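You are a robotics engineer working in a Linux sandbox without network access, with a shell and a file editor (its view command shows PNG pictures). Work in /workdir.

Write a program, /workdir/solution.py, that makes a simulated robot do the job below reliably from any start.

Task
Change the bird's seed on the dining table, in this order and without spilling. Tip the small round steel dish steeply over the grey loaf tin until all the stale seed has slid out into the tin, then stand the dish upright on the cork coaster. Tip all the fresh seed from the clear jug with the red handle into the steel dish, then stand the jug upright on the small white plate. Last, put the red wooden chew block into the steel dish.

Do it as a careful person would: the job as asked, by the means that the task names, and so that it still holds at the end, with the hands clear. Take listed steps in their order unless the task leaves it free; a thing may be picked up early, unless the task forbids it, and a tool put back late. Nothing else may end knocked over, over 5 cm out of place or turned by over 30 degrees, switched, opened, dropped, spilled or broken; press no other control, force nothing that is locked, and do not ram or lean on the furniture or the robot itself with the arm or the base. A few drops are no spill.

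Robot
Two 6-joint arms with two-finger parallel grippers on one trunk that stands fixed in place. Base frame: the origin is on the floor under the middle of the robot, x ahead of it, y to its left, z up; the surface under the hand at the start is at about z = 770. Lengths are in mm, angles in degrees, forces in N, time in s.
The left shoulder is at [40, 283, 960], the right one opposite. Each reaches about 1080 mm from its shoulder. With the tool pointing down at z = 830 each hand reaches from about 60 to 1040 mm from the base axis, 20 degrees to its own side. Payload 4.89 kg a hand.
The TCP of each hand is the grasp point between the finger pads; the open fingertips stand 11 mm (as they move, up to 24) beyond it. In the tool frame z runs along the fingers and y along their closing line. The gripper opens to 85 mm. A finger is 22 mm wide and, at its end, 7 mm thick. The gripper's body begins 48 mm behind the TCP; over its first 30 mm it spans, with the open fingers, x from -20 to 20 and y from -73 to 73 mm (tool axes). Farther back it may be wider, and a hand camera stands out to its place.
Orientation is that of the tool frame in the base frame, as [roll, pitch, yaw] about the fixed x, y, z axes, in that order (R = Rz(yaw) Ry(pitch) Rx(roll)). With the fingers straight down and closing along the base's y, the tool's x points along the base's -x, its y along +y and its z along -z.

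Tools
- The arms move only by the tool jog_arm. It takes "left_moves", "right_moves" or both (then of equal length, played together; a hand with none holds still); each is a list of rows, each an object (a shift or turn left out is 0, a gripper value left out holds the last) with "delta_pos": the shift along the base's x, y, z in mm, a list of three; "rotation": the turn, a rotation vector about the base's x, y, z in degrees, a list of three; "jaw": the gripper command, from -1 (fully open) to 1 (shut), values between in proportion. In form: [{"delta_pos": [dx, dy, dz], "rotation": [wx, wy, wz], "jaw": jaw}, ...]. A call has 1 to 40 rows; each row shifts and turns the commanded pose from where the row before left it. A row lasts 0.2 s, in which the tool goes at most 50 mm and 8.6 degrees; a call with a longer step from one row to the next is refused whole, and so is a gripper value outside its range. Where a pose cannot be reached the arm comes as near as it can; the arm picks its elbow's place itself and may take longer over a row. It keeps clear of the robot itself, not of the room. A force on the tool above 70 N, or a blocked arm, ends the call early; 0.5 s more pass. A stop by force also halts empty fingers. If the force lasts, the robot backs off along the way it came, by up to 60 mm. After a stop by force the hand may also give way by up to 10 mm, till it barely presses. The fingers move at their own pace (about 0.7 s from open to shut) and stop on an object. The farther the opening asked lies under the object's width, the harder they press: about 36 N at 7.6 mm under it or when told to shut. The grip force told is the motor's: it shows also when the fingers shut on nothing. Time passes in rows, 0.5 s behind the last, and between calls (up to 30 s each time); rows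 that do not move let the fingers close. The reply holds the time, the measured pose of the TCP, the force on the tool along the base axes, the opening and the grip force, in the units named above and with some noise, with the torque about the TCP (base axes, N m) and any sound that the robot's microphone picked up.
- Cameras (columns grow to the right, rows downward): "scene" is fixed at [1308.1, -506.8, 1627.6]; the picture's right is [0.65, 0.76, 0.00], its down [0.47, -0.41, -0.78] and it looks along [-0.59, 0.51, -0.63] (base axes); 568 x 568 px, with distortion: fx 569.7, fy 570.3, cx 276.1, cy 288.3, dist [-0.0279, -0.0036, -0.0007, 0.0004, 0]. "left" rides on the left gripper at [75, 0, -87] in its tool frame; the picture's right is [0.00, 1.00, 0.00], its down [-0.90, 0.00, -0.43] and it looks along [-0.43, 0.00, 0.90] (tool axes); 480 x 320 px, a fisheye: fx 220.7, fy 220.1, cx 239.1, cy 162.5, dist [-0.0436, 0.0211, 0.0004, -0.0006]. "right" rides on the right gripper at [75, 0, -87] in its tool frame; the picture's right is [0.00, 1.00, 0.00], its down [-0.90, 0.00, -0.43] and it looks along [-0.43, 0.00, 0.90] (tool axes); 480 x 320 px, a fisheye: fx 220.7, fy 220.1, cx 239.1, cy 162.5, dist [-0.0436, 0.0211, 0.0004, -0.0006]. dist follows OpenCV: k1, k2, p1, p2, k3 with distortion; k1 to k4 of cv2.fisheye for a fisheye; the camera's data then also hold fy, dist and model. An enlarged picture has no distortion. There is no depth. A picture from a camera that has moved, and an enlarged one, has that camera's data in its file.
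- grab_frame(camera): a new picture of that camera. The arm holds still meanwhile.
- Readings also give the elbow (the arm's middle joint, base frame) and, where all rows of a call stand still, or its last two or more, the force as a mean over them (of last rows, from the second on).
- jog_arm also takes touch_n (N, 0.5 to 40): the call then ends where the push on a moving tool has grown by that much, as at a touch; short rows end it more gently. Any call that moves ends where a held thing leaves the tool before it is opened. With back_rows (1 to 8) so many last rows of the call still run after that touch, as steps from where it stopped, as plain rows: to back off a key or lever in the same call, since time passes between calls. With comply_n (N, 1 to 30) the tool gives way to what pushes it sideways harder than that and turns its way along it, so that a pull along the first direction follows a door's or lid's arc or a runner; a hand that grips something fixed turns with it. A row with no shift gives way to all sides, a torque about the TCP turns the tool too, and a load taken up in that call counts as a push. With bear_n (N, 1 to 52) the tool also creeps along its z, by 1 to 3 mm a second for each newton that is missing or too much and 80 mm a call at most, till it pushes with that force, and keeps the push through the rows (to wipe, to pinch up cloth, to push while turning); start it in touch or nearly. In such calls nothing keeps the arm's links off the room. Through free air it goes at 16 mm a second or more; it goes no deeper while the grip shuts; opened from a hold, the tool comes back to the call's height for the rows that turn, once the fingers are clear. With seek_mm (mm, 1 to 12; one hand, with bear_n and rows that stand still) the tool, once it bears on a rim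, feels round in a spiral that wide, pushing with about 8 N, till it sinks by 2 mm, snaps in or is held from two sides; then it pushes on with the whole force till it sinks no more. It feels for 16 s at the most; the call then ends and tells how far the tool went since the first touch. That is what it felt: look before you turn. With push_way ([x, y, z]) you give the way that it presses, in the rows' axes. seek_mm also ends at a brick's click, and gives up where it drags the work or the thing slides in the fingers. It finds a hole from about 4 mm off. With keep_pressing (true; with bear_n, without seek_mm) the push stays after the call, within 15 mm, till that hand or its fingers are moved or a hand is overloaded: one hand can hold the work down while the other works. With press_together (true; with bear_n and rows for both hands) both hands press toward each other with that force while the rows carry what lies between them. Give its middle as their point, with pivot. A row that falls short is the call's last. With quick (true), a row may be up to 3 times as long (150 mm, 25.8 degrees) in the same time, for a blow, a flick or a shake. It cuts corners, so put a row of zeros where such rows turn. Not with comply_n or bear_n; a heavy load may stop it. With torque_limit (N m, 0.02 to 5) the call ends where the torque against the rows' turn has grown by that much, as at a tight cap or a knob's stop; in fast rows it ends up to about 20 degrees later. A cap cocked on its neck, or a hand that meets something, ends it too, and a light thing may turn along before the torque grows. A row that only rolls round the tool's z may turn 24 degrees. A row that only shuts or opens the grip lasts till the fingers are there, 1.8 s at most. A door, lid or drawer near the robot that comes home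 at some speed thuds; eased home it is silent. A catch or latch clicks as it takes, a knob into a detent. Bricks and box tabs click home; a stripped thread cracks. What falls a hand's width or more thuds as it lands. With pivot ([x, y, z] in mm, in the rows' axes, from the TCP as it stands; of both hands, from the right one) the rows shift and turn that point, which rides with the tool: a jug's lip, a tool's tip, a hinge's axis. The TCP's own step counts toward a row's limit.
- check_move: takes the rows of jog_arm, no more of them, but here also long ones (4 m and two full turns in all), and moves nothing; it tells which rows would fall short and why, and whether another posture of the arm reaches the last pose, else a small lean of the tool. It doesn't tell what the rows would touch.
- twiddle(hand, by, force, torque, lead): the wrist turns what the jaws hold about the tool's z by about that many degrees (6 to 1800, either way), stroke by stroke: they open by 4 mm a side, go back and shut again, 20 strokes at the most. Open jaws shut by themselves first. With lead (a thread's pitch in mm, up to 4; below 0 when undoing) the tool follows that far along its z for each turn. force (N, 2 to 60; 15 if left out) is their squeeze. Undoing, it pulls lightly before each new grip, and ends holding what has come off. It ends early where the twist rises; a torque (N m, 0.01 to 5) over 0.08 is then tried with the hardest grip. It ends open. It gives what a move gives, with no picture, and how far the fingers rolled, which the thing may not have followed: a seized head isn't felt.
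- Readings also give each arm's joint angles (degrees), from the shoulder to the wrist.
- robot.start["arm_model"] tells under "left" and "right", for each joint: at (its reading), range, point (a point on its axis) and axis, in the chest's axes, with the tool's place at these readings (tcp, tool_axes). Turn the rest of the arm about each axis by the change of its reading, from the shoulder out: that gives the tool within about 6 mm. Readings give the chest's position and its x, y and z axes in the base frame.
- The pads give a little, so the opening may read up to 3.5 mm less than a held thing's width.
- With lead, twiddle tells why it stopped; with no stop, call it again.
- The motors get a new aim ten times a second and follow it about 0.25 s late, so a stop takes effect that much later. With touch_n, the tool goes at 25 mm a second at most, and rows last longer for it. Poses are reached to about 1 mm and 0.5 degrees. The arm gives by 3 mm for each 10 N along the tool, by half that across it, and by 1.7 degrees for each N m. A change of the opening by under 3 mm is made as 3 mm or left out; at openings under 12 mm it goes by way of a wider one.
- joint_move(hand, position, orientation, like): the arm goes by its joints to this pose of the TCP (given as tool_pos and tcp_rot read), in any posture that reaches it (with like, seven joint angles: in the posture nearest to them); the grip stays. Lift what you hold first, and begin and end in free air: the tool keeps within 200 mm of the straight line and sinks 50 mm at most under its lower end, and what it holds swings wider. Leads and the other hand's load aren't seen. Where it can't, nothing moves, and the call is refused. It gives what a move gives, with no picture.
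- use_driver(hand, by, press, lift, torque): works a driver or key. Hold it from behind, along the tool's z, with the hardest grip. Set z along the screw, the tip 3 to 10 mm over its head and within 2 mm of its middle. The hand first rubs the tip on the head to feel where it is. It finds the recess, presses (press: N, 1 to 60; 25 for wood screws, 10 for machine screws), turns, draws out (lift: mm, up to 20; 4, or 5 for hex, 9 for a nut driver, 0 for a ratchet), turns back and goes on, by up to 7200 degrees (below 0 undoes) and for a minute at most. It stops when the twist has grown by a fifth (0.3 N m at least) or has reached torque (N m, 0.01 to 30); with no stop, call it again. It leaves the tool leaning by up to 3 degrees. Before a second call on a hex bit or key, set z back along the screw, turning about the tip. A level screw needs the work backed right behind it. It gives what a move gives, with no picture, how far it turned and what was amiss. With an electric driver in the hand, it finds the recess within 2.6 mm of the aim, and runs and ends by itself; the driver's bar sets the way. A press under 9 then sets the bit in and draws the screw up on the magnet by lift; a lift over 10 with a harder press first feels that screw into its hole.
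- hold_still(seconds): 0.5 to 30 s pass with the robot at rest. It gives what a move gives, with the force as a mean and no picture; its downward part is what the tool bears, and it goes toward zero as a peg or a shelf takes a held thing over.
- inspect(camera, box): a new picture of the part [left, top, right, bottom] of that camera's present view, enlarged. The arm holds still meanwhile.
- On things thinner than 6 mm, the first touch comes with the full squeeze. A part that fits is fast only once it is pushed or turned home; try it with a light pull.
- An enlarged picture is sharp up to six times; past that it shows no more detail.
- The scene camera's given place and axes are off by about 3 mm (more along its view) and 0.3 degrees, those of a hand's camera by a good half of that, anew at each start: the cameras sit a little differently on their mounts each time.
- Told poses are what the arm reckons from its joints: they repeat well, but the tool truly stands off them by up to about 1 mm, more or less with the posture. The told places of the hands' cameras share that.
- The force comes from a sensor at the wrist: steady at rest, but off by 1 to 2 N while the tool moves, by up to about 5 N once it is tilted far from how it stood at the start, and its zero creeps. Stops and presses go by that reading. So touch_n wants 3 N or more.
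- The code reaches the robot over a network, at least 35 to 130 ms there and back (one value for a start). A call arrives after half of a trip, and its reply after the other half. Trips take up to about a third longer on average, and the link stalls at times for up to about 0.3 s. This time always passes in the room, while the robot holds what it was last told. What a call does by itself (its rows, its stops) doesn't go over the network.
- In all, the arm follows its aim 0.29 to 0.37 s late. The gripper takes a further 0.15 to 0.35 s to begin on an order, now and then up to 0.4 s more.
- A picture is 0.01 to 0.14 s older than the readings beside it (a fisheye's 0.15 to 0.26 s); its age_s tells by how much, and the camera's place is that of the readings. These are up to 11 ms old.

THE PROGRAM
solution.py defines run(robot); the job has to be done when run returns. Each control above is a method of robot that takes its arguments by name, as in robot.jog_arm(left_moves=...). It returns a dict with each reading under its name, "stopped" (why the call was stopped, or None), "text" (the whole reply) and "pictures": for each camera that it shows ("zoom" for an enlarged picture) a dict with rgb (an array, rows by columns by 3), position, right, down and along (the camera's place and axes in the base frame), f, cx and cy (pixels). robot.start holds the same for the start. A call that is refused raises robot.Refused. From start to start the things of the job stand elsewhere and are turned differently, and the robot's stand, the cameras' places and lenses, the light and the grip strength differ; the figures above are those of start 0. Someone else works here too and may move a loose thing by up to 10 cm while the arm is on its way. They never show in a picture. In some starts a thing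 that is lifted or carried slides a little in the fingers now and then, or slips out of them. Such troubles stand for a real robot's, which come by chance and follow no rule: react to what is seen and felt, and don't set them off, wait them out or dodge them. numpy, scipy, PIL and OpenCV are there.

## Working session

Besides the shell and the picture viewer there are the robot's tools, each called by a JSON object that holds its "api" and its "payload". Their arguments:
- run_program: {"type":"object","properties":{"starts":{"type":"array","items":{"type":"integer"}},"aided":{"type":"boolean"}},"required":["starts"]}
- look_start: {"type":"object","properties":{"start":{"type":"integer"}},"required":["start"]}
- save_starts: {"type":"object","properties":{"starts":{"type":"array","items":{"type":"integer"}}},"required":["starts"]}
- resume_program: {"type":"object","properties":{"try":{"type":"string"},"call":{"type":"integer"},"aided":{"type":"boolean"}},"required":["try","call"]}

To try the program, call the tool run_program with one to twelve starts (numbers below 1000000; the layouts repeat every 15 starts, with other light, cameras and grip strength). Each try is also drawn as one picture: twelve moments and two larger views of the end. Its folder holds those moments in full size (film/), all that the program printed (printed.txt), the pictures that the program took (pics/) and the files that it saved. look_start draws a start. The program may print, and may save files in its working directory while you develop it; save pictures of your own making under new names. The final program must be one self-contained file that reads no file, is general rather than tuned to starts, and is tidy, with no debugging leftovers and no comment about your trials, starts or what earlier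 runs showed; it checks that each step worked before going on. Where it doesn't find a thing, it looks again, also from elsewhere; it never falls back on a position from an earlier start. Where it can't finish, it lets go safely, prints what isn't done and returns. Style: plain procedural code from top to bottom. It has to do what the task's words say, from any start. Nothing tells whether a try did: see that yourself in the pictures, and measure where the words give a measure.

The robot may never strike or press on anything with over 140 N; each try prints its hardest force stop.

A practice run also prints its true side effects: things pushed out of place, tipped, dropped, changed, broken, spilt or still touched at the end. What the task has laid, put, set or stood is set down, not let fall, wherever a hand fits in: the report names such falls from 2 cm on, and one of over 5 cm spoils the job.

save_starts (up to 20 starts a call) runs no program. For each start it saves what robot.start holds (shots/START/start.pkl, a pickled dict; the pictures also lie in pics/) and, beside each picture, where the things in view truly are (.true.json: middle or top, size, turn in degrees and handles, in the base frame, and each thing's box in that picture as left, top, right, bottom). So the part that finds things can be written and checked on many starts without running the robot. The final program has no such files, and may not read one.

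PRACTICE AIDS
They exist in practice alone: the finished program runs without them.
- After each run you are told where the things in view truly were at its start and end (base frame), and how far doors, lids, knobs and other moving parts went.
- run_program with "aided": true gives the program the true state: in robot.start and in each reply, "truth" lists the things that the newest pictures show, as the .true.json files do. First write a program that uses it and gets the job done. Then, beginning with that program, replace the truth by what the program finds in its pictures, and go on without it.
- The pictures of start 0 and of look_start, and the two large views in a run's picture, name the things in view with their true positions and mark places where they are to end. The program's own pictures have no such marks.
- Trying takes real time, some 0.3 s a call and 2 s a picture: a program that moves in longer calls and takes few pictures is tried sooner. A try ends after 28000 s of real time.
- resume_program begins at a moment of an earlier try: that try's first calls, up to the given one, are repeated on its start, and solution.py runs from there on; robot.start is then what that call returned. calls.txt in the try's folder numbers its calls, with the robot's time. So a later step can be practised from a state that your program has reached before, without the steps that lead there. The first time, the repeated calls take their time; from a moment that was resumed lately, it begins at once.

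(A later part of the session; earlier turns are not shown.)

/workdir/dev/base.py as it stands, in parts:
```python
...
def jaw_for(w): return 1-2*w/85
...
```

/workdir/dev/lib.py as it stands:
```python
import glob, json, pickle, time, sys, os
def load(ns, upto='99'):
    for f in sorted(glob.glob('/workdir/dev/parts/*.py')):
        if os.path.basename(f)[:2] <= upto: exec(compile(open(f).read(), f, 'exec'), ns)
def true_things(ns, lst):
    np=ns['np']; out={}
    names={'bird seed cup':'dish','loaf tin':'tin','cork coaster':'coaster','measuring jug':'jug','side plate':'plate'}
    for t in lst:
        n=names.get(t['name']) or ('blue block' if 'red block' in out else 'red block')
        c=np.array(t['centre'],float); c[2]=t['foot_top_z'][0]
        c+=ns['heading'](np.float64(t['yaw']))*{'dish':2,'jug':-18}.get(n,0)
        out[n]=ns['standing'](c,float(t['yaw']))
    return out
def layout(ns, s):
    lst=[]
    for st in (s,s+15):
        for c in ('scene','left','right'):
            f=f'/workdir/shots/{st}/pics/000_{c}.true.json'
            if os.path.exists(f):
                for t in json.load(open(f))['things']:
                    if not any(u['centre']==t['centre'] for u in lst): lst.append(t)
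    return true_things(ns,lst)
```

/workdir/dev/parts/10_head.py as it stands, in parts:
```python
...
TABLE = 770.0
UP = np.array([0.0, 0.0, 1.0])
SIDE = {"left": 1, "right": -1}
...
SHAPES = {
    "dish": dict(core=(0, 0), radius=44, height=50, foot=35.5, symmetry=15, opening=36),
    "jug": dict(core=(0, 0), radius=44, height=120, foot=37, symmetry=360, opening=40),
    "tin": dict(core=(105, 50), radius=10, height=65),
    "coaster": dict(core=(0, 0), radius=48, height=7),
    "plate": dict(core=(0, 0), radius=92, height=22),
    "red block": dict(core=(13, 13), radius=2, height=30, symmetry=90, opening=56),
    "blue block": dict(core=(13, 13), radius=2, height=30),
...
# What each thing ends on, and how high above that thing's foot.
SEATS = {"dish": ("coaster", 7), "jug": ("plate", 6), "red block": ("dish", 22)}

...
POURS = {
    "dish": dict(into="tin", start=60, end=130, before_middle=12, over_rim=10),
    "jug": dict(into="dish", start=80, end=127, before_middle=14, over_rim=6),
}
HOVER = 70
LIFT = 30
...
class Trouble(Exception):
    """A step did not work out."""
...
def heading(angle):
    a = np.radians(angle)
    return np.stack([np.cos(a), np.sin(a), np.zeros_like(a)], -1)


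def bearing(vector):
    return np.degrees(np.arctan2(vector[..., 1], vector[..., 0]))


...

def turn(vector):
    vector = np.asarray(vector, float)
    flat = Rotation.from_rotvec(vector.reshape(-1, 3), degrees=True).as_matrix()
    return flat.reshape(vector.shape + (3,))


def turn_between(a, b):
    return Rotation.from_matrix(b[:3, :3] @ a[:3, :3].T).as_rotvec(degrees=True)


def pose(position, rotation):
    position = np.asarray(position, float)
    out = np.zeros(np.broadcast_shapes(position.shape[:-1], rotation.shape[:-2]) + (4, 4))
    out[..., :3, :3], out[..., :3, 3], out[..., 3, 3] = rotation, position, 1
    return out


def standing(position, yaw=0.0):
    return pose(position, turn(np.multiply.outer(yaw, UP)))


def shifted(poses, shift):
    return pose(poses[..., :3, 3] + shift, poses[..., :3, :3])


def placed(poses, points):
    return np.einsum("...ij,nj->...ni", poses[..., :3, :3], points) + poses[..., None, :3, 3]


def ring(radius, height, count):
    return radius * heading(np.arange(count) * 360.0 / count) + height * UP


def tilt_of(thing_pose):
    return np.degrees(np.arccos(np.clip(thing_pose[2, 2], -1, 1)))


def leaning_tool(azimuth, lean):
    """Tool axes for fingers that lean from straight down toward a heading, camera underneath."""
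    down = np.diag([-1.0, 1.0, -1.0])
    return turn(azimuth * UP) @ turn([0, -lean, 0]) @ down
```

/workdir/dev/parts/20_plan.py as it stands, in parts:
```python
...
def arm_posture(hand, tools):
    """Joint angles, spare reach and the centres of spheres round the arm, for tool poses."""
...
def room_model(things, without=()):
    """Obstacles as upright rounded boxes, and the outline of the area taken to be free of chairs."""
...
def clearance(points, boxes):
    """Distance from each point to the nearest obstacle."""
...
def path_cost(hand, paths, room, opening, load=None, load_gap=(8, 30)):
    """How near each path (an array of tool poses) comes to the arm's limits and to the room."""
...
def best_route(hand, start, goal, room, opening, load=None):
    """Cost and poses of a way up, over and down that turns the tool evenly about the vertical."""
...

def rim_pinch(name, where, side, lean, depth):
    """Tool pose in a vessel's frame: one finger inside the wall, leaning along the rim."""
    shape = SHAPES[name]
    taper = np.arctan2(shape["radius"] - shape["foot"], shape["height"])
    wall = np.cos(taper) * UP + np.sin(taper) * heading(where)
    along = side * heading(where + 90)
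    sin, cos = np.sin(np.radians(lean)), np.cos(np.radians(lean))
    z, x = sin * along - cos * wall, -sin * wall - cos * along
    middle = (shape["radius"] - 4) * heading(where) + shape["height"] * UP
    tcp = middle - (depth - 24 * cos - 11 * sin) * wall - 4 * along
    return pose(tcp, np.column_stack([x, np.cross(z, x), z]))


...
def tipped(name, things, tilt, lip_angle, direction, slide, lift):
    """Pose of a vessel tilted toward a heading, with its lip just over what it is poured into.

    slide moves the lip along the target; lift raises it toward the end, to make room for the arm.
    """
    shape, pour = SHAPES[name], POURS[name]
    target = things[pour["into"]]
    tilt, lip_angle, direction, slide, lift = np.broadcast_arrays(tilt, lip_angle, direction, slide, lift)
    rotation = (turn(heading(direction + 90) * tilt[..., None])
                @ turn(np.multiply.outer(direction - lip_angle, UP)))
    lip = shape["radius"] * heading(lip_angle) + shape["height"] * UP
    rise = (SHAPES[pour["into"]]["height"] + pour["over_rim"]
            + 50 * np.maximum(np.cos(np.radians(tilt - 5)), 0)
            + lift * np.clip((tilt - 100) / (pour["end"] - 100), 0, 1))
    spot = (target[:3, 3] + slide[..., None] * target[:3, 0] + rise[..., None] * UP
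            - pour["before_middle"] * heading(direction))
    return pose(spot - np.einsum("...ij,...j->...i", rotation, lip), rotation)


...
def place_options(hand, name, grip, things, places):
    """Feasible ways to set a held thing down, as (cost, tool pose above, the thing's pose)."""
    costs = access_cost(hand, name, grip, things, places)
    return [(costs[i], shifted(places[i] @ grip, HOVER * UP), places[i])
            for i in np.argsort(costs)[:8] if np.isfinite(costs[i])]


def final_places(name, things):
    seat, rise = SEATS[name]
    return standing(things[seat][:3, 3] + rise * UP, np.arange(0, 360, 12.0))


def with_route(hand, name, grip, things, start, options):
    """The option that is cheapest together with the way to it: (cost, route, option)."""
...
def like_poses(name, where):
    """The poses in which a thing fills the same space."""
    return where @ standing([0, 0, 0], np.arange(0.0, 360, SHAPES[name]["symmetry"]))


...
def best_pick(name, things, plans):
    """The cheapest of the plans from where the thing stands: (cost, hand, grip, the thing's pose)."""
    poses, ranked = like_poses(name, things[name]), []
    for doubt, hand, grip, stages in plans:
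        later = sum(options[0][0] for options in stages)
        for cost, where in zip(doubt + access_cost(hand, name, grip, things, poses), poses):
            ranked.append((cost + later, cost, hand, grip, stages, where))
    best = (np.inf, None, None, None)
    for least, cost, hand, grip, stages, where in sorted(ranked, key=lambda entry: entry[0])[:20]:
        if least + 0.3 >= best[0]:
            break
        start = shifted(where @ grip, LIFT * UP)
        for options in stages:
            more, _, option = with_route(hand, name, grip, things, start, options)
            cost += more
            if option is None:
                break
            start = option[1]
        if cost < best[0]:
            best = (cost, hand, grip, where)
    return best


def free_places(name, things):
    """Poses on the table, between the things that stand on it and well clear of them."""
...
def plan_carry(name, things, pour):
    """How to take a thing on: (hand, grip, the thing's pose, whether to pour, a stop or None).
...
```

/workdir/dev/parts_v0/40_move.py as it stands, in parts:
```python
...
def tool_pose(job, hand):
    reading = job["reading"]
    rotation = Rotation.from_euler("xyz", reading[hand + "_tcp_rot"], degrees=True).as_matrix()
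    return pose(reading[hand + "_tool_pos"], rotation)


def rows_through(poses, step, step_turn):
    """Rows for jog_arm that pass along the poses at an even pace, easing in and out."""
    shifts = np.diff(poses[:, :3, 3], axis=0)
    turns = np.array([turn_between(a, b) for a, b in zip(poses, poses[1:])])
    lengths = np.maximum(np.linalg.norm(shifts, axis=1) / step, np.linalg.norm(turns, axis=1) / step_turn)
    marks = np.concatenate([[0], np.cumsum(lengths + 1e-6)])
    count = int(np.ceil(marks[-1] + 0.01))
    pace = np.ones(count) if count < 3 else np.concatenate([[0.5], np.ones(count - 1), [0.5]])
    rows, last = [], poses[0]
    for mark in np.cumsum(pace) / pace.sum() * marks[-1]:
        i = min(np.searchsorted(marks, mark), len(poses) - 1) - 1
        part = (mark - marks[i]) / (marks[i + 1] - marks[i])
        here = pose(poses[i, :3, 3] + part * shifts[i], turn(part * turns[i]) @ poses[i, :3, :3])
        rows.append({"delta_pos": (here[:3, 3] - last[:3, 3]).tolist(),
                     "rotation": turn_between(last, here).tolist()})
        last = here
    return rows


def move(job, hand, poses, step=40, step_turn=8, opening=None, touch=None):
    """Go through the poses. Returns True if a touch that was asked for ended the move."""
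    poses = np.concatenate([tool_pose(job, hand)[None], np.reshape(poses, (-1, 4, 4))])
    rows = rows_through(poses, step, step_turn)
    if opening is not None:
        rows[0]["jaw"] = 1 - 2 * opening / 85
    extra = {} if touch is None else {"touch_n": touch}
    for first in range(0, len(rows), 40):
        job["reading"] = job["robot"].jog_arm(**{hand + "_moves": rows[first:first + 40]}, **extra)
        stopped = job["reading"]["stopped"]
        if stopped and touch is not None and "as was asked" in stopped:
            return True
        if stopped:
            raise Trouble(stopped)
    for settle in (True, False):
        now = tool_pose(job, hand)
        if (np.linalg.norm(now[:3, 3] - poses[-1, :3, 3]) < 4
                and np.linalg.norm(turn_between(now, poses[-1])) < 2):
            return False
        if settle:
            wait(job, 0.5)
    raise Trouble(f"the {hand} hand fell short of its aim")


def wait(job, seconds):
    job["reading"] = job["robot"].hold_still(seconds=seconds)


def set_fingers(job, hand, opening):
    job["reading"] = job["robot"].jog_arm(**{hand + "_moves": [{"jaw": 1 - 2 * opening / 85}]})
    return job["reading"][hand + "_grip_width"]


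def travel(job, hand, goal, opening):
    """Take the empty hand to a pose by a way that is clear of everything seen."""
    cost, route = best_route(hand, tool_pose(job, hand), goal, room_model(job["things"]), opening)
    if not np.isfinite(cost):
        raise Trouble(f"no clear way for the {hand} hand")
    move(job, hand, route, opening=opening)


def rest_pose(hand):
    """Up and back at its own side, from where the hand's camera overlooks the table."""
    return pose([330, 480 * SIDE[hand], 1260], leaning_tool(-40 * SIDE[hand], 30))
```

```bash
cd /workdir && cat > dev/parts/50_task.py <<'E'

# ---------------------------------------------------------------- handling

def view_pose(job, hand, hover, opening):
    """The hover pose, leaning less if the arm allows it, so that the camera looks down on the thing."""
    lean = np.degrees(np.arccos(np.clip(-hover[2, 2], -1, 1)))
    for less in (lean - 25, lean - 35, lean - 45):
        view = shifted(hover @ pose([0, 0, 0], turn([0, -max(less, 0), 0])), 10 * UP)
        if path_cost(hand, np.array([[view, hover]]), room_model(job["things"]), opening)[0] < 2:
            return view
    return hover


def check_hold(job):
    """Raise unless the thing is still between the fingers; follow it if it has slid."""
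    hand, name, grip = job["held"]
    wait(job, 0.5)
    least, most = SHAPES[name]["widths"]
    if not least <= job["reading"][hand + "_grip_width"] <= most:
        raise Trouble(f"the fingers do not hold the {name}")
    grip = grip_as_seen(job, hand, name, grip)
    job["held"] = (hand, name, grip)
    return grip


def pick_up(job, hand, name, grip, where):
    opening = SHAPES[name]["opening"]
    travel(job, hand, view_pose(job, hand, shifted(where @ grip, HOVER * UP), opening), opening)
    seen = min(like_poses(name, locate(job, name)), key=lambda like: abs(turn_between(like, where)[2]))
    if distance(seen, where) > 20 or abs(turn_between(seen, where)[2]) > 15:
        raise Trouble(f"the {name} is no longer where it was")
    tool = seen @ grip
    move(job, hand, [shifted(tool, HOVER * UP), shifted(tool, 45 * UP)], step=20, step_turn=6)
    if move(job, hand, tool, touch=6):
        raise Trouble(f"the fingers met something on the way down to the {name}")
    set_fingers(job, hand, 0)
    job["held"] = (hand, name, grip)
    check_hold(job)
    move(job, hand, shifted(tool, LIFT * UP), step=8)


def carry_to(job, target, options_for):
    """Carry the held thing to the best of the options, which are made anew if the target has moved."""
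    for _ in range(4):
        grip = check_hold(job)
        hand, name, _ = job["held"]
        before = job["things"].get(target)
        options = options_for(hand, name, grip, job["things"])
        _, route, option = with_route(hand, name, grip, job["things"], tool_pose(job, hand), options)
        if option is None:
            raise Trouble(f"no clear way to carry the {name}")
        move(job, hand, route, step=25, step_turn=5)
        if target is None or distance(locate(job, target), before) < 12:
            return option
    raise Trouble(f"the {target} does not stay in its place")


def pour_out(job):
    hand, name, _ = job["held"]
    pour = POURS[name]
    settings = carry_to(job, pour["into"], pour_options)[2]
    try:
        for first, last, pace in ((pour["start"], pour["runs"], 2.5), (pour["runs"], pour["end"], 1)):
            grip = check_hold(job)
            path = tipped(name, job["things"], np.linspace(first, last, 9), *settings) @ grip
            move(job, hand, path, step=6, step_turn=pace)
        wait(job, 1)
        sway = 4 * heading(settings[1])
        move(job, hand, [shifted(path[-1], side * sway) for side in (1, -1) * 4 + (0,)], step=8)
        wait(job, 1)
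        job["emptied"].add(name)
        job["note"]("poured", name)
    finally:
        tilt = tilt_of(tool_pose(job, hand) @ np.linalg.inv(grip))
        move(job, hand, tipped(name, job["things"], np.linspace(tilt, pour["start"], 9), *settings) @ grip,
             step=20, step_turn=4)


def set_down(job, stop=None):
    """Stand the held thing on its seat, or at one of the given poses on the table, and let go."""
    hand, name, _ = job["held"]
    seat = SEATS[name][0] if stop is None else None
    place = carry_to(job, seat, lambda hand, name, grip, things: place_options(
        hand, name, grip, things, final_places(name, things) if seat else stop))[2]
    if seat:
        place = pose(final_places(name, job["things"])[0, :3, 3], place[:3, :3])
    tool = place @ check_hold(job)
    move(job, hand, [shifted(tool, HOVER * UP), shifted(tool, 30 * UP)], step=12)
    if not move(job, hand, shifted(tool, -20 * UP), step=3, touch=4):
        raise Trouble(f"nothing bears the {name} where it was to stand")
    tool = tool_pose(job, hand)
    job["note"]("touch", name, tool @ np.linalg.inv(job["held"][2]), place)
    opening = SHAPES[name]["release"]
    set_fingers(job, hand, opening)
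    job["held"], job["things"][name] = None, place
    hover = shifted(tool, HOVER * UP)
    move(job, hand, hover, step=10)
    move(job, hand, view_pose(job, hand, hover, opening), step_turn=6)
    locate(job, name)
    if name in job["emptied"] and name not in job["checked"]:
        job["checked"].add(name)
        if seed_left(job, hand, name):
            job["emptied"].remove(name)


def clear_hands(job):
    """Put down whatever is held, then take both hands up and out of the way."""
    if job["held"]:
        try:
            set_down(job, free_places(job["held"][1], job["things"]))
        except Trouble as trouble:
            print("trouble:", trouble)
    for hand in SIDE:
        here = tool_pose(job, hand)
        if distance(here, rest_pose(hand)) < 10:
            continue
        if job["held"] and job["held"][0] == hand:
            set_fingers(job, hand, SHAPES[job["held"][1]]["release"])
            job["held"] = None
        opening = job["reading"][hand + "_grip_width"]
        if here[2, 3] < TABLE + 180:
            move(job, hand, shifted(here, 50 * UP), step=15)
        travel(job, hand, rest_pose(hand), opening)


# ---------------------------------------------------------------- the job

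def open_steps(job):
    """What is still to do, in order, as (thing, whether it must be poured out first, words)."""
    steps = []
    for name, (seat, _, slack) in SEATS.items():
        pour = name in POURS and name not in job["emptied"]
        if pour:
            steps.append((name, True, f"tip the {name} out into the {POURS[name]['into']}"))
        things = job["things"]
        if pour or name not in things or seat not in things or distance(things[name], things[seat], 2) > slack:
            steps.append((name, False, f"put the {name} {'into' if seat == 'dish' else 'on'} the {seat}"))
    return steps


def run(robot):
    job = dict(robot=robot, reading=robot.start, things={}, held=None, emptied=set(), checked=set())
    job["note"] = make_note(job)
    for _ in range(16):
        try:
            clear_hands(job)
            survey(job)
            if not open_steps(job):
                print("done")
                job["note"]("end")
                return
            name, pour, words = open_steps(job)[0]
            print("next:", words)
            hand, grip, where, pour, stop = plan_carry(name, job["things"], pour)
            pick_up(job, hand, name, grip, where)
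            if pour:
                pour_out(job)
            set_down(job, None if stop is None else stop[None])
        except (Trouble, robot.Refused) as trouble:
            print("trouble:", trouble)
    clear_hands(job)
    print("not done:", "; ".join(words for _, _, words in open_steps(job)))
    job["note"]("end")
E
python3 - <<'E'
h=open('/workdir/dev/parts/10_head.py').read()
h=h.replace('symmetry=15, opening=36)','symmetry=15, opening=36, release=36, widths=(4, 12))').replace('symmetry=360, opening=40)','symmetry=360, opening=40, release=40, widths=(4, 16))').replace('symmetry=90, opening=56)','symmetry=90, opening=56, release=40, widths=(24, 36))')
h=h.replace('''SEATS = {"dish": ("coaster", 7), "jug": ("plate", 6), "red block": ("dish", 22)}''','''SEATS = {"dish": ("coaster", 7, 14), "jug": ("plate", 6, 25), "red block": ("dish", 18, 30)}''')
h=h.replace('start=60, end=130','start=50, runs=80, end=130').replace('start=80, end=127','start=75, runs=90, end=127')
h=h.replace('''def turn(vector):''','''def distance(a, b, axes=3):
    return np.linalg.norm(a[:axes, 3] - b[:axes, 3])


def turn(vector):''')
open('/workdir/dev/parts/10_head.py','w').write(h)
p=open('/workdir/dev/parts/20_plan.py').read()
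p=p.replace("seat, rise = SEATS[name]","seat, rise, _ = SEATS[name]").replace("+ 50 * np.maximum(np.cos(np.radians(tilt - 5)), 0)","+ shape[\"height\"] * np.clip(np.cos(np.radians(tilt - 5)), 0, 50 / shape[\"height\"])")
open('/workdir/dev/parts/20_plan.py','w').write(p)
E
cat > dev/aided.py <<'E'

# ---- practice stand-ins for the perception
import pickle
def project(pic, P):
    d=np.asarray(P,float)-pic['position']
    x,y,z=d@pic['right'],d@pic['down'],d@pic['along']
    if pic.get('model')=='fisheye':
        rr=np.hypot(x,y)+1e-9; th=np.arctan2(rr,z); k=pic['dist']
        td=th*(1+k[0]*th**2+k[1]*th**4+k[2]*th**6+k[3]*th**8)
        a,b=x/rr*td,y/rr*td
    else:
        a,b=x/z,y/z
    return np.stack([pic['f']*a+pic['cx'],pic.get('fy',pic['f'])*b+pic['cy']],-1)
def camera_now(job,cam):
    p=job['robot'].start['pictures'][cam]
    if cam=='scene': return p
    M=tool_pose(job,cam)@np.linalg.inv(tool_pose({'reading':job['robot'].start},cam))
    return {**p,'position':placed(M,p['position'][None])[0],**{k:M[:3,:3]@p[k] for k in ('right','down','along')}}
def true_things(lst,old):
    out={}
    names={'bird seed cup':'dish','loaf tin':'tin','cork coaster':'coaster','measuring jug':'jug','side plate':'plate'}
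    for t in lst:
        n=names.get(t['name'])
        if n is None:
            if 'block' not in t['name']: continue
            n='red block' if t['name']==RED.setdefault('n',t['name']) and 'red block' not in out else 'blue block'
            if 'blue block' in old and np.linalg.norm(old['blue block'][:2,3]-t['centre'][:2])<5: n='blue block'
        c=np.array(t['centre'],float); c[2]=t['foot_top_z'][0]
        c+=heading(np.float64(t['yaw']))*{'dish':2,'jug':-18}.get(n,0)
        out[n]=standing(c,float(t['yaw']))
    return out
RED={}
def make_note(job):
    job['log']=[]
    def note(tag,name=None,*a):
        if tag=='touch': print('   touch',name,np.round(a[0][:3,3]-a[1][:3,3],1))
        if tag=='poured':
            shoot(job,'poured',name,job['things'][POURS[name]['into']][:3,3],['scene',job['held'][0]])
        if tag=='end': pickle.dump(job['log'],open('log.pkl','wb'))
    return note
def shoot(job,tag,name,P,cams,size=170):
    pics={}; truth=[]
    for cam in cams:
        r=None
        if P is not None:
            c=camera_now(job,cam); u,v=project(c,P); half=size*c['f']/np.linalg.norm(P-c['position']); H,W=c['rgb'].shape[:2]
            if not(0<u<W and 0<v<H): continue
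            if half<110:
                half=int(half); u=int(np.clip(u,half,W-half)); v=int(np.clip(v,half,H-half))
                r=job['robot'].inspect(camera=cam,box=[u-half,v-half,u+half,v+half]); pics[cam]=r['pictures']['zoom']
        if r is None:
            r=job['robot'].grab_frame(camera=cam); pics[cam]=r['pictures'][cam]
        truth+=[t for t in r['truth'] if not any(t['centre']==u['centre'] for u in truth)] 
    job['log'].append(dict(tag=tag,name=name,pics=pics,truth=truth,things=dict(job['things']),held=job['held'],reading={k:v for k,v in job['reading'].items() if k not in('pictures','text')}))
    return truth
def update(job,truth):
    for n,T in true_things(truth,job['things']).items():
        if job['held'] and job['held'][1]==n: continue
        if n in job['things'] and distance(T,job['things'][n])>4: print('   MOVED',n,np.round(T[:3,3]-job['things'][n][:3,3]),job['reading']['time_s'])
        job['things'][n]=T
def survey(job):
    wait(job,0.5); update(job,shoot(job,'survey',None,None,['scene','left','right']))
def locate(job,name):
    wait(job,0.5); update(job,shoot(job,'locate',name,job['things'][name][:3,3]+SHAPES[name]['height']/2*UP,['scene','left','right'],130+SHAPES[name]['radius']+SHAPES[name]['core'][0]))
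    return job['things'][name]
def grip_as_seen(job,hand,name,grip):
    truth=shoot(job,'held',name,None,[hand])
    V=tool_pose(job,hand)@np.linalg.inv(grip)
    c=placed(V,np.array([[18 if name=='jug' else 0,0,SHAPES[name]['height']/2]]))[0]
    t=min(truth,key=lambda t:np.linalg.norm(c-t['centre'])) if truth else None
    if t: print('   held',name,round(job['reading']['time_s']),'off',np.round(np.array(t['centre'])-c),'tilt',t['tilt'],round(tilt_of(V)),'w',job['reading'][hand+'_grip_width'])
    return grip
def seed_left(job,hand,name):
    shoot(job,'seed',name,job['things'][name][:3,3]+15*UP,[hand],55)
    return False
E
cat > dev/fake.py <<'E'
import sys; sys.path.insert(0,'dev')
from lib import *
load(globals(),'99')
import pickle, io, contextlib
class Fake:
    class Refused(Exception): pass
    def __init__(s,st):
        s.start=pickle.load(open(f'/workdir/shots/{st}/start.pkl','rb')); s.T={h:tool_pose({'reading':s.start},h) for h in SIDE}; s.w={h:85. for h in SIDE}; s.t=0
    def rd(s,stopped=None):
        r={'stopped':stopped,'time_s':s.t}
        for h in SIDE:
            r[h+'_tool_pos']=s.T[h][:3,3].copy(); r[h+'_tcp_rot']=Rotation.from_matrix(s.T[h][:3,:3]).as_euler('xyz',degrees=True); r[h+'_grip_width']=s.w[h]
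        return r
    def hold_still(s,seconds): s.t+=seconds; return s.rd()
    def jog_arm(s,left_moves=None,right_moves=None,touch_n=None):
        h='left' if left_moves else 'right'; rows=left_moves or right_moves; assert len(rows)<=40
        job=s.job
        for r in rows:
            d=np.array(r.get('delta_pos',[0,0,0.])); w=np.array(r.get('rotation',[0,0,0.])); assert np.linalg.norm(d)<=50 and np.linalg.norm(w)<=8.6
            s.T[h]=pose(s.T[h][:3,3]+d,turn(w)@s.T[h][:3,:3]); s.t+=0.2
            if 'jaw' in r: s.w[h]=(1-r['jaw'])*42.5 or (30 if s.last=='red block' else 9)
            j,reach,_,_=arm_posture(h,s.T[h]); s.minreach=min(s.minreach,reach)
            if touch_n and job['held']:
                _,n,G=job['held']; V=s.T[h]@np.linalg.inv(G); floor=TABLE
                seat,rise,_=SEATS[n]
                if distance(V,s.true[seat],2)<40: floor=s.true[seat][2,3]+rise
                if V[2,3]<=floor: s.true[n]=V; return s.rd('as was asked')
        s.t+=.5
        return s.rd()
def make_note(job):
    job['robot'].job=job
    return lambda *a:None
def survey(job): job['things'].update(job['robot'].true)
def locate(job,name):
    R=job['robot']; R.last=name
    if R.move and R.move[0]==name:
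        R.true[name]=R.move[1]; R.move=None
    job['things'][name]=R.true[name]; return R.true[name]
def grip_as_seen(job,hand,name,grip): return grip
def seed_left(job,hand,name): return False
def on_table(s,p,r):
    x,y=p[:2]
    if s==2: return x>290+r and y>60+r
    return (x-y)/2**.5>(250+115)/2**.5*0+255+r*0.8 and (x+y)/2**.5>95+r*0.8 and (x+y)/2**.5<1130-r
def trial(s,rng=None,which=None):
    R=Fake(s); R.true=layout(globals(),s); R.move=None; R.minreach=999; tag=''
    if 'blue block' not in R.true: pass
    if which:
        for k in range(200):
            T=R.true[which]; d=heading(rng.uniform(0,360))*rng.uniform(50,100); N=standing(T[:3,3]+d,bearing(T[:3,0])+rng.uniform(-20,20))
            sh=SHAPES[which]; pts=ring(sh['radius'],0,12)[:,None]+np.array([[a*sh['core'][0],b*sh['core'][1],0] for a in(-1,0,1) for b in(-1,1)]); pts=pts.reshape(-1,3)
            if which=='jug': pts=np.vstack([pts,[84,0,0]])
            if clearance(placed(N,pts),room_model(R.true,[which])['boxes'][1:]).min()>20 and min(np.linalg.norm(N[:2,3]-(60,420*q)) for q in(-1,1))<1030: break
        R.move=(which,N); tag=f'{which} {np.round(d[:2])}'
    out=io.StringIO(); t0=time.time()
    with contextlib.redirect_stdout(out): run(R)
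    L=out.getvalue().splitlines()
    print(s,tag,L[-1],'|',sum('next' in l for l in L),'carries',sorted({l for l in L if 'trouble' in l}),f'robot {R.t:.0f}s cpu {time.time()-t0:.0f}s reach {R.minreach:.0f}',flush=True)
if __name__=='__main__':
    exec(sys.argv[1])
E
(python3 dev/fake.py "for s in range(0,15,2): trial(s)" > /tmp/a.txt 2>&1 & python3 dev/fake.py "for s in range(1,15,2): trial(s)" > /tmp/b.txt 2>&1; wait); cat /tmp/a.txt /tmp/b.txt
```

```text
0  not done: tip the dish out into the tin; put the dish on the coaster; tip the jug out into the dish; put the jug on the plate; put the red block into the dish | 16 carries ['trouble: no clear way for the left hand'] robot 5s cpu 54s reach 218
2  not done: tip the dish out into the tin; put the dish on the coaster; tip the jug out into the dish; put the jug on the plate; put the red block into the dish | 16 carries ['trouble: no clear way for the left hand'] robot 6s cpu 39s reach 178
4  done | 3 carries [] robot 148s cpu 5s reach 68
6  done | 3 carries [] robot 148s cpu 5s reach 66
8  done | 3 carries [] robot 153s cpu 4s reach 47
10  done | 3 carries [] robot 151s cpu 4s reach 44
12  done | 3 carries [] robot 150s cpu 4s reach 58
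14  done | 4 carries [] robot 177s cpu 5s reach 58
1  not done: tip the dish out into the tin; put the dish on the coaster; tip the jug out into the dish; put the jug on the plate; put the red block into the dish | 16 carries ['trouble: no clear way for the left hand'] robot 5s cpu 400s reach 238
3  done | 3 carries [] robot 151s cpu 3s reach 38
5  done | 3 carries [] robot 149s cpu 4s reach 33
7  done | 3 carries [] robot 151s cpu 3s reach 30
9  done | 3 carries [] robot 150s cpu 5s reach 59
11  done | 3 carries [] robot 142s cpu 9s reach 16
13  done | 3 carries [] robot 150s cpu 3s reach 49
```

```bash
cd /workdir && cat > dev/t8.py <<'E'
import sys; sys.path.insert(0,'dev')
from lib import *
load(globals(),'99')
np.set_printoptions(precision=0,suppress=True,linewidth=200)
for s in (0,2):
    th=layout(globals(),s)
    hand,G,where,now,place=plan_carry('dish',th,True)
    hover=shifted(where@G,70*UP); v=view_pose({'things':th},hand,hover,36)
    print(s,hand,bearing(hover[:3,2]),arm_posture(hand,np.array([rest_pose(hand),v,hover]))[0], path_cost(hand,np.array([[rest_pose(hand)]]),room_model(th),36))
    print(best_route(hand,rest_pose(hand),v,room_model(th),36)[0],best_route(hand,rest_pose(hand),hover,room_model(th),36)[0])
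E
python3 dev/t8.py
```

```text
0 left 98.45986591882313 [[ -37.   97.   47.   63. -118.]
 [  62.   45.   36.  146.  155.]
 [  49.   62.   75.  131.  127.]] [0.]
inf 0.48040544327741364
2 left 160.45986591882317 [[ -37.   97.   47.   63. -118.]
 [  34.   99.   60.  140.  158.]
 [  21.  110.   91.  128.  132.]] [0.]
inf 0.6647974644908015
```

```bash
cd /workdir && python3 - <<'E'
p=open('dev/parts/20_plan.py').read()
p=p.replace('''        if least + 0.3 >= best[0]:
            break
        start = shifted(where @ grip, LIFT * UP)
''','''        if least + 0.6 >= best[0]:
            break
        cost += best_route(hand, rest_pose(hand), shifted(where @ grip, HOVER * UP), room_model(things),
                           SHAPES[name]["opening"])[0]
        start = shifted(where @ grip, LIFT * UP)
''')
p=p.replace('''def rim_pinch(''','''def rest_pose(hand):
    """Up and back at its own side, from where the hand's camera overlooks the table."""
    return pose([330, 480 * SIDE[hand], 1260], leaning_tool(-40 * SIDE[hand], 30))


def rim_pinch(''')
open('dev/parts/20_plan.py','w').write(p)
m=open('dev/parts/40_move.py').read()
m=m[:m.index('\n\ndef rest_pose')]
open('dev/parts/40_move.py','w').write(m)
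t=open('dev/parts/50_task.py').read()
t=t[:t.index('def view_pose')]+'''def view_poses(job, hand, hover, opening):
    """Over the hover pose, and then leaning less so that the camera looks down, as the arm allows."""
    lean = np.degrees(np.arccos(np.clip(-hover[2, 2], -1, 1)))
    for less, rise in itertools.product((lean - 25, lean - 35, lean - 45), (40, 10)):
        high = shifted(hover, rise * UP)
        view = high @ pose([0, 0, 0], turn([0, -max(less, 0), 0]))
        if path_cost(hand, np.array([[view, high]]), room_model(job["things"]), opening)[0] < 2:
            return high, view
    return hover, hover


'''+t[t.index('def check_hold'):]
t=t.replace('''    travel(job, hand, view_pose(job, hand, shifted(where @ grip, HOVER * UP), opening), opening)
''','''    high, view = view_poses(job, hand, shifted(where @ grip, HOVER * UP), opening)
    travel(job, hand, high, opening)
    move(job, hand, view)
''').replace('''    move(job, hand, [shifted(tool, HOVER * UP), shifted(tool, 45 * UP)], step=20, step_turn=6)''','''    move(job, hand, [high, shifted(tool, HOVER * UP), shifted(tool, 45 * UP)], step=20)''').replace('''    move(job, hand, view_pose(job, hand, hover, opening), step_turn=6)
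    locate(job, name)
''','''    high, view = view_poses(job, hand, hover, opening)
    move(job, hand, [high, view], step=20)
    locate(job, name)
''').replace('''            job["emptied"].remove(name)
''','''            job["emptied"].remove(name)
    move(job, hand, high)
''')
open('dev/parts/50_task.py','w').write(t)
E
sed -i 's/^AWKWARD = .*/AWKWARD = 3.0/' dev/parts/10_head.py
(python3 dev/fake.py "for s in range(0,15,2): trial(s)" > /tmp/a.txt 2>&1 & python3 dev/fake.py "for s in range(1,15,2): trial(s)" > /tmp/b.txt 2>&1; wait); cat /tmp/a.txt /tmp/b.txt
```

```text
0  done | 4 carries [] robot 188s cpu 7s reach 54
2  done | 4 carries [] robot 186s cpu 7s reach 83
4  done | 3 carries [] robot 157s cpu 3s reach 58
6  done | 3 carries [] robot 156s cpu 5s reach 48
8  done | 3 carries [] robot 161s cpu 4s reach 34
10  done | 3 carries [] robot 158s cpu 4s reach 41
12  done | 3 carries [] robot 157s cpu 3s reach 57
14  done | 4 carries [] robot 188s cpu 6s reach 49
1  done | 5 carries [] robot 223s cpu 34s reach 7
3  done | 3 carries [] robot 159s cpu 4s reach 38
5  done | 3 carries [] robot 157s cpu 3s reach 27
7  done | 3 carries [] robot 161s cpu 4s reach 38
9  done | 3 carries [] robot 157s cpu 5s reach 48
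11  done | 4 carries [] robot 183s cpu 10s reach 53
13  done | 3 carries [] robot 159s cpu 3s reach 49
```

```bash
cd /workdir && cat dev/parts/*.py dev/aided.py > solution.py && python3 -c "import solution"
```

```text
(no output)
```

{"api": "run_program", "payload": {"starts": [31,44,41], "aided": true}}

```text
start 31: the program crashed; ended at 1 s after 17 calls; force stops 0; side effects: none; picture: runs/009_start31/film.png
truly, at the start (base frame, mm): bird seed cup middle [634.0, 98.0, 795.0], turned 143.0 degrees; loaf tin middle [910.0, 234.0, 802.0], turned 33.0 degrees; cork coaster middle [1017.0, -61.0, 773.0], turned -53.0 degrees; measuring jug middle [810.0, -39.0, 830.0], turned 80.0 degrees; side plate middle [465.0, 0.0, 781.0], turned 35.0 degrees; wooden chew block middle [641.0, -139.0, 785.0], turned -162.0 degrees; wooden chew block middle [721.0, 226.0, 785.0], turned -135.0 degrees
truly, at the end (base frame, mm): bird seed cup middle [634.0, 98.0, 795.0], turned 143.0 degrees; loaf tin middle [910.0, 234.0, 802.0], turned 33.0 degrees; cork coaster middle [1017.0, -61.0, 773.0], turned -53.0 degrees; measuring jug middle [810.0, -39.0, 830.0], turned 80.0 degrees; side plate middle [465.0, 0.0, 781.0], turned 35.0 degrees; wooden chew block middle [641.0, -139.0, 785.0], turned -162.0 degrees; wooden chew block middle [721.0, 226.0, 785.0], turned -135.0 degrees
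trouble: -1.0047058823529413 is not a number from -1 to 1
trouble: -1.0047058823529413 is not a number from -1 to 1
trouble: -1.0047058823529413 is not a number from -1 to 1
trouble: -1.0047058823529413 is not a number from -1 to 1
trouble: -1.0047058823529413 is not a number from -1 to 1
trouble: -1.0047058823529413 is not a number from -1 to 1
trouble: -1.0047058823529413 is not a number from -1 to 1
trouble: -1.0047058823529413 is not a number from -1 to 1
trouble: -1.0047058823529413 is not a number from -1 to 1
trouble: -1.0047058823529413 is not a number from -1 to 1
trouble: -1.0047058823529413 is not a number from -1 to 1
trouble: -1.0047058823529413 is not a number from -1 to 1
trouble: -1.0047058823529413 is not a number from -1 to 1
trouble: -1.0047058823529413 is not a number from -1 to 1
trouble: -1.0047058823529413 is not a number from -1 to 1
trouble: -1.0047058823529413 is not a number from -1 to 1
Traceback (most recent call last):
  File "solution.py", line 668, in run
    clear_hands(job)
    ~~~~~~~~~~~^^^^^
  File "solution.py", line 630, in clear_hands
    travel(job, hand, rest_pose(hand), opening)
    ~~~~~~^^^^^^^^^^^^^^^^^^^^^^^^^^^^^^^^^^^^^
  File "solution.py", line 502, in travel
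    move(job, hand, route, opening=opening)
    ~~~~^^^^^^^^^^^^^^^^^^^^^^^^^^^^^^^^^^^
  File "solution.py", line 472, in move
    job["reading"] = job["robot"].jog_arm(**{hand + "_moves": rows[first:first + 40]}, **extra)
                     ~~~~~~~~~~~~~~~~~~~~^^^^^^^^^^^^^^^^^^^^^^^^^^^^^^^^^^^^^^^^^^^^^^^^^^^^^^
Refused: -1.0047058823529413 is not a number from -1 to 1

start 44: the program crashed; ended at 2 s after 17 calls; force stops 0; side effects: none; picture: runs/009_start44/film.png
truly, at the start (base frame, mm): bird seed cup middle [565.0, 60.0, 795.0], turned 76.0 degrees; loaf tin middle [980.0, 294.0, 802.0], turned 60.0 degrees; cork coaster middle [921.0, -108.0, 773.0], turned 26.0 degrees; measuring jug middle [825.0, -188.0, 830.0], turned -37.0 degrees; side plate middle [397.0, -78.0, 781.0], turned -70.0 degrees; wooden chew block middle [612.0, -175.0, 785.0], turned -69.0 degrees; wooden chew block middle [721.0, 226.0, 785.0], turned -135.0 degrees
truly, at the end (base frame, mm): bird seed cup middle [565.0, 60.0, 795.0], turned 76.0 degrees; loaf tin middle [980.0, 294.0, 802.0], turned 60.0 degrees; cork coaster middle [921.0, -108.0, 773.0], turned 26.0 degrees; measuring jug middle [825.0, -188.0, 830.0], turned -37.0 degrees; side plate middle [397.0, -78.0, 781.0], turned -70.0 degrees; wooden chew block middle [612.0, -175.0, 785.0], turned -69.0 degrees; wooden chew block middle [721.0, 226.0, 785.0], turned -135.0 degrees
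trouble: -1.0070588235294116 is not a number from -1 to 1
trouble: -1.0070588235294116 is not a number from -1 to 1
trouble: -1.0070588235294116 is not a number from -1 to 1
trouble: -1.0070588235294116 is not a number from -1 to 1
trouble: -1.0070588235294116 is not a number from -1 to 1
trouble: -1.0070588235294116 is not a number from -1 to 1
trouble: -1.0070588235294116 is not a number from -1 to 1
trouble: -1.0070588235294116 is not a number from -1 to 1
trouble: -1.0070588235294116 is not a number from -1 to 1
trouble: -1.0070588235294116 is not a number from -1 to 1
trouble: -1.0070588235294116 is not a number from -1 to 1
trouble: -1.0070588235294116 is not a number from -1 to 1
trouble: -1.0070588235294116 is not a number from -1 to 1
trouble: -1.0070588235294116 is not a number from -1 to 1
trouble: -1.0070588235294116 is not a number from -1 to 1
trouble: -1.0070588235294116 is not a number from -1 to 1
Traceback (most recent call last):
  File "solution.py", line 668, in run
    clear_hands(job)
    ~~~~~~~~~~~^^^^^
  File "solution.py", line 630, in clear_hands
    travel(job, hand, rest_pose(hand), opening)
    ~~~~~~^^^^^^^^^^^^^^^^^^^^^^^^^^^^^^^^^^^^^
  File "solution.py", line 502, in travel
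    move(job, hand, route, opening=opening)
    ~~~~^^^^^^^^^^^^^^^^^^^^^^^^^^^^^^^^^^^
  File "solution.py", line 472, in move
    job["reading"] = job["robot"].jog_arm(**{hand + "_moves": rows[first:first + 40]}, **extra)
                     ~~~~~~~~~~~~~~~~~~~~^^^^^^^^^^^^^^^^^^^^^^^^^^^^^^^^^^^^^^^^^^^^^^^^^^^^^^
Refused: -1.0070588235294116 is not a number from -1 to 1

start 41: the program crashed; ended at 1 s after 17 calls; force stops 0; side effects: none; picture: runs/009_start41/film.png
truly, at the start (base frame, mm): bird seed cup middle [704.0, 192.0, 795.0], turned -110.0 degrees; loaf tin middle [952.0, 257.0, 802.0], turned 64.0 degrees; cork coaster middle [769.0, 60.0, 773.0], turned 27.0 degrees; measuring jug middle [866.0, -132.0, 830.0], turned 79.0 degrees; side plate middle [488.0, -78.0, 781.0], turned -135.0 degrees; wooden chew block middle [525.0, 68.0, 785.0], turned -108.0 degrees
truly, at the end (base frame, mm): bird seed cup middle [704.0, 192.0, 795.0], turned -110.0 degrees; loaf tin middle [952.0, 257.0, 802.0], turned 64.0 degrees; cork coaster middle [769.0, 60.0, 773.0], turned 27.0 degrees; measuring jug middle [866.0, -132.0, 830.0], turned 79.0 degrees; side plate middle [488.0, -78.0, 781.0], turned -135.0 degrees; wooden chew block middle [525.0, 68.0, 785.0], turned -108.0 degrees
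trouble: -1.0070588235294116 is not a number from -1 to 1
trouble: -1.0070588235294116 is not a number from -1 to 1
trouble: -1.0070588235294116 is not a number from -1 to 1
trouble: -1.0070588235294116 is not a number from -1 to 1
trouble: -1.0070588235294116 is not a number from -1 to 1
trouble: -1.0070588235294116 is not a number from -1 to 1
trouble: -1.0070588235294116 is not a number from -1 to 1
trouble: -1.0070588235294116 is not a number from -1 to 1
trouble: -1.0070588235294116 is not a number from -1 to 1
trouble: -1.0070588235294116 is not a number from -1 to 1
trouble: -1.0070588235294116 is not a number from -1 to 1
trouble: -1.0070588235294116 is not a number from -1 to 1
trouble: -1.0070588235294116 is not a number from -1 to 1
trouble: -1.0070588235294116 is not a number from -1 to 1
trouble: -1.0070588235294116 is not a number from -1 to 1
trouble: -1.0070588235294116 is not a number from -1 to 1
Traceback (most recent call last):
  File "solution.py", line 668, in run
    clear_hands(job)
    ~~~~~~~~~~~^^^^^
  File "solution.py", line 630, in clear_hands
    travel(job, hand, rest_pose(hand), opening)
    ~~~~~~^^^^^^^^^^^^^^^^^^^^^^^^^^^^^^^^^^^^^
  File "solution.py", line 502, in travel
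    move(job, hand, route, opening=opening)
    ~~~~^^^^^^^^^^^^^^^^^^^^^^^^^^^^^^^^^^^
  File "solution.py", line 472, in move
    job["reading"] = job["robot"].jog_arm(**{hand + "_moves": rows[first:first + 40]}, **extra)
                     ~~~~~~~~~~~~~~~~~~~~^^^^^^^^^^^^^^^^^^^^^^^^^^^^^^^^^^^^^^^^^^^^^^^^^^^^^^
Refused: -1.0070588235294116 is not a number from -1 to 1
```

```bash
cd /workdir && python3 - <<'E'
m=open('dev/parts/40_move.py').read()
m=m.replace('rows[0]["jaw"] = 1 - 2 * opening / 85','rows[0]["jaw"] = jaw_for(opening)').replace('[{"jaw": 1 - 2 * opening / 85}]','[{"jaw": jaw_for(opening)}]')
m=m.replace('def rows_through','''def jaw_for(opening):
    return float(np.clip(1 - 2 * opening / 85, -1, 1))


def rows_through''')
open('dev/parts/40_move.py','w').write(m)
E
cat dev/parts/*.py dev/aided.py > solution.py && python3 -c "import solution"
```

```text
(no output)
```

{"api": "run_program", "payload": {"starts": [31,44,41], "aided": true}}

```text
start 31: the program ran to its end; ended at 353 s after 234 calls; force stops 0; side effects: none; picture: runs/010_start31/film.png
truly, at the start (base frame, mm): bird seed cup middle [634.0, 98.0, 795.0], turned 143.0 degrees; loaf tin middle [910.0, 234.0, 802.0], turned 33.0 degrees; cork coaster middle [1017.0, -61.0, 773.0], turned -53.0 degrees; measuring jug middle [810.0, -39.0, 830.0], turned 80.0 degrees; side plate middle [465.0, 0.0, 781.0], turned 35.0 degrees; wooden chew block middle [641.0, -139.0, 785.0], turned -162.0 degrees; wooden chew block middle [721.0, 226.0, 785.0], turned -135.0 degrees
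truly, at the end (base frame, mm): bird seed cup middle [1021.0, -61.0, 802.0], turned 165.0 degrees; loaf tin middle [910.0, 234.0, 802.0], turned 33.0 degrees; cork coaster middle [1017.0, -61.0, 773.0], turned -53.0 degrees; measuring jug middle [449.0, -1.0, 835.0], turned -166.0 degrees; side plate middle [465.0, 0.0, 781.0], turned 35.0 degrees; wooden chew block middle [1019.0, -64.0, 805.0], turned -167.0 degrees
next: tip the dish out into the tin
   held dish 49 off [ 1. -0.  1.] tilt 1 0 w 7.9
   held dish 52 off [ 0. -1. -0.] tilt 2 0 w 7.9
   held dish 62 off [ 1.  2. -1.] tilt 50 50 w 7.9
   held dish 67 off [ 1.  1. -0.] tilt 80 80 w 7.9
   held dish 91 off [ 1.  6. -4.] tilt 45 50 w 6.0
   held dish 99 off [ 6. -2. -1.] tilt 8 0 w 6.0
   touch dish [ 0.7 -0.2  5.3]
   MOVED dish [6. 0. 0.] 110.5
next: put the dish on the coaster
   held dish 134 off [ 4. -0.  0.] tilt 0 0 w 7.6
   held dish 137 off [ 4. -0.  1.] tilt 0 0 w 7.6
   held dish 145 off [3. 1. 1.] tilt 0 0 w 7.6
   touch dish [ 0.5  0.3 -0.5]
next: tip the jug out into the dish
   held jug 182 off [-0.  1. -0.] tilt 0 0 w 12.0
   held jug 184 off [ 0.  0. -0.] tilt 0 0 w 12.0
   held jug 192 off [-2. -1. -3.] tilt 3 0 w 12.0
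   touch jug [-0.1  0.1  6.5]
   MOVED jug [-4. -1.  0.] 202.4
next: tip the jug out into the dish
   held jug 223 off [ 0. -0.  0.] tilt 0 0 w 11.5
   held jug 226 off [-0. -0.  0.] tilt 0 0 w 11.5
   held jug 235 off [ 0. -5.  1.] tilt 77 75 w 11.5
   held jug 238 off [-0. -5.  1.] tilt 92 90 w 11.5
   held jug 257 off [-1. -1. -2.] tilt 74 75 w 11.5
   held jug 265 off [1. 2. 0.] tilt 1 0 w 11.5
   touch jug [ 0.4  0.3 -0.7]
next: put the red block into the dish
trouble: the fingers do not hold the red block
trouble: the fingers do not hold the red block
   MOVED red block [-16.  73.   0.] 308.0
next: put the red block into the dish
   held red block 322 off [-0. -1.  0.] tilt 0 0 w 30.0
   held red block 325 off [ 0. -1.  1.] tilt 1 0 w 30.0
   held red block 332 off [-1. -1. -0.] tilt 0 0 w 30.0
   touch red block [-0.4  0.3 -8.3]
   MOVED red block [-0. -4. -9.] 343.8
done

start 44: the program ran to its end; ended at 494 s after 344 calls; force stops 0; side effects: measuring jug tipped; measuring jug was dropped, not set down; picture: runs/010_start44/film.png
truly, at the start (base frame, mm): bird seed cup middle [565.0, 60.0, 795.0], turned 76.0 degrees; loaf tin middle [980.0, 294.0, 802.0], turned 60.0 degrees; cork coaster middle [921.0, -108.0, 773.0], turned 26.0 degrees; measuring jug middle [825.0, -188.0, 830.0], turned -37.0 degrees; side plate middle [397.0, -78.0, 781.0], turned -70.0 degrees; wooden chew block middle [612.0, -175.0, 785.0], turned -69.0 degrees; wooden chew block middle [721.0, 226.0, 785.0], turned -135.0 degrees
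truly, at the end (base frame, mm): bird seed cup middle [925.0, -111.0, 802.0], turned 95.0 degrees; loaf tin middle [980.0, 294.0, 802.0], turned 60.0 degrees; cork coaster middle [921.0, -108.0, 773.0], turned 26.0 degrees; measuring jug middle [625.0, 100.0, 802.0], turned 155.0 degrees; side plate middle [397.0, -78.0, 781.0], turned -70.0 degrees; wooden chew block middle [612.0, -175.0, 785.0], turned -69.0 degrees

   held dish 24 off [ 1. -3. -0.] tilt 0 0 w 8.8
   held dish 27 off [ 1. -3. -0.] tilt 1 0 w 8.8
   held dish 37 off [ 2. -3. -4.] tilt 49 50 w 8.4
   held dish 42 off [ 2. -1. -4.] tilt 79 80 w 8.4
   held dish 66 off [ 2. -2. -3.] tilt 48 50 w 8.4
   held dish 75 off [ 3. -3. -0.] tilt 3 0 w 8.4
   touch dish [0.1 0.3 1.5]
next: tip the jug out into the dish
   held jug 113 off [0. 0. 0.] tilt 0 0 w 12.0
   held jug 116 off [-1.  1.  1.] tilt 0 0 w 12.0
   held jug 125 off [ 0. -1.  1.] tilt 0 0 w 12.0
   touch jug [-0.2  0.5  0. ]
next: tip the jug out into the dish
   held jug 160 off [-0.  0.  0.] tilt 0 0 w 11.6
   held jug 163 off [-0.  0.  0.] tilt 1 1 w 11.6
trouble: stopped in row 7 (left hand): the held thing left the tool; the commanded pose is now the measured one
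trouble: the fingers do not hold the jug
   MOVED jug [  4. 149. -40.] 173.4
next: tip the jug out into the dish
trouble: the fingers do not hold the jug
trouble: the fingers do not hold the jug
next: tip the jug out into the dish
trouble: the fingers do not hold the jug
trouble: the fingers do not hold the jug
next: tip the jug out into the dish
trouble: the fingers do not hold the jug
trouble: the fingers do not hold the jug
next: tip the jug out into the dish
trouble: the fingers do not hold the jug
trouble: the fingers do not hold the jug
next: tip the jug out into the dish
trouble: the fingers do not hold the jug
trouble: the fingers do not hold the jug
next: tip the jug out into the dish
trouble: the fingers do not hold the jug
trouble: the fingers do not hold the jug
next: tip the jug out into the dish
trouble: the fingers do not hold the jug
trouble: the fingers do not hold the jug
next: tip the jug out into the dish
trouble: the fingers do not hold the jug
trouble: the fingers do not hold the jug
next: tip the jug out into the dish
trouble: the fingers do not hold the jug
trouble: the fingers do not hold the jug
next: tip the jug out into the dish
trouble: the fingers do not hold the jug
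trouble: the fingers do not hold the jug
next: tip the jug out into the dish
trouble: the fingers do not hold the jug
trouble: the fingers do not hold the jug
next: tip the jug out into the dish
trouble: the fingers do not hold the jug
trouble: the fingers do not hold the jug
next: tip the jug out into the dish
trouble: the fingers do not hold the jug
trouble: the fingers do not hold the jug
not done: tip the jug out into the dish; put the jug on the plate; put the red block into the dish

start 41: the program ran to its end; ended at 257 s after 183 calls; force stops 0; side effects: none; picture: runs/010_start41/film.png
truly, at the start (base frame, mm): bird seed cup middle [704.0, 192.0, 795.0], turned -110.0 degrees; loaf tin middle [952.0, 257.0, 802.0], turned 64.0 degrees; cork coaster middle [769.0, 60.0, 773.0], turned 27.0 degrees; measuring jug middle [866.0, -132.0, 830.0], turned 79.0 degrees; side plate middle [488.0, -78.0, 781.0], turned -135.0 degrees; wooden chew block middle [525.0, 68.0, 785.0], turned -108.0 degrees
truly, at the end (base frame, mm): bird seed cup middle [771.0, 61.0, 802.0], turned -90.0 degrees; loaf tin middle [952.0, 257.0, 802.0], turned 64.0 degrees; cork coaster middle [769.0, 60.0, 773.0], turned 27.0 degrees; measuring jug middle [469.0, -73.0, 835.0], turned 170.0 degrees; side plate middle [488.0, -78.0, 781.0], turned -135.0 degrees; wooden chew block middle [771.0, 56.0, 803.0], turned -20.0 degrees
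next: tip the dish out into the tin
   held dish 24 off [ 0. -0.  1.] tilt 0 0 w 8.1
   held dish 27 off [ 1. -1. -1.] tilt 2 0 w 8.1
   held dish 36 off [ 2.  1. -1.] tilt 51 50 w 8.1
   held dish 40 off [ 1.  1. -0.] tilt 81 80 w 8.1
   held dish 64 off [ 1.  1. -0.] tilt 50 50 w 7.5
   held dish 72 off [ 1.  0. -1.] tilt 1 0 w 7.5
   touch dish [ 0.4 -0.1  0.8]
next: tip the jug out into the dish
   held jug 111 off [-0.  5.  2.] tilt 1 0 w 7.2
   held jug 114 off [0. 5. 2.] tilt 1 0 w 7.2
   held jug 118 off [0. 6. 1.] tilt 3 0 w 6.7
   touch jug [0.2 0.2 0.5]
   MOVED jug [1. 7. 0.] 129.6
next: tip the jug out into the dish
   held jug 152 off [-1.  0.  0.] tilt 0 0 w 11.6
   held jug 155 off [ 0. -0.  0.] tilt 0 0 w 11.6
   held jug 164 off [ 1.  1. -0.] tilt 75 75 w 11.6
   held jug 168 off [ 0.  1. -0.] tilt 90 90 w 11.6
   held jug 187 off [ 1.  1. -0.] tilt 75 75 w 11.6
   held jug 194 off [-1.  2. -3.] tilt 4 0 w 11.6
   touch jug [-0.5 -0.2  5.2]
next: put the red block into the dish
   held red block 226 off [ 0. -0.  0.] tilt 0 0 w 29.9
   held red block 229 off [ 0.  0. -0.] tilt 1 0 w 29.9
   held red block 237 off [ 1.  1. -3.] tilt 0 0 w 29.9
   touch red block [ 0.5 -0.6 -6.7]
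   MOVED red block [ 0. -3. -9.] 248.4
done
```

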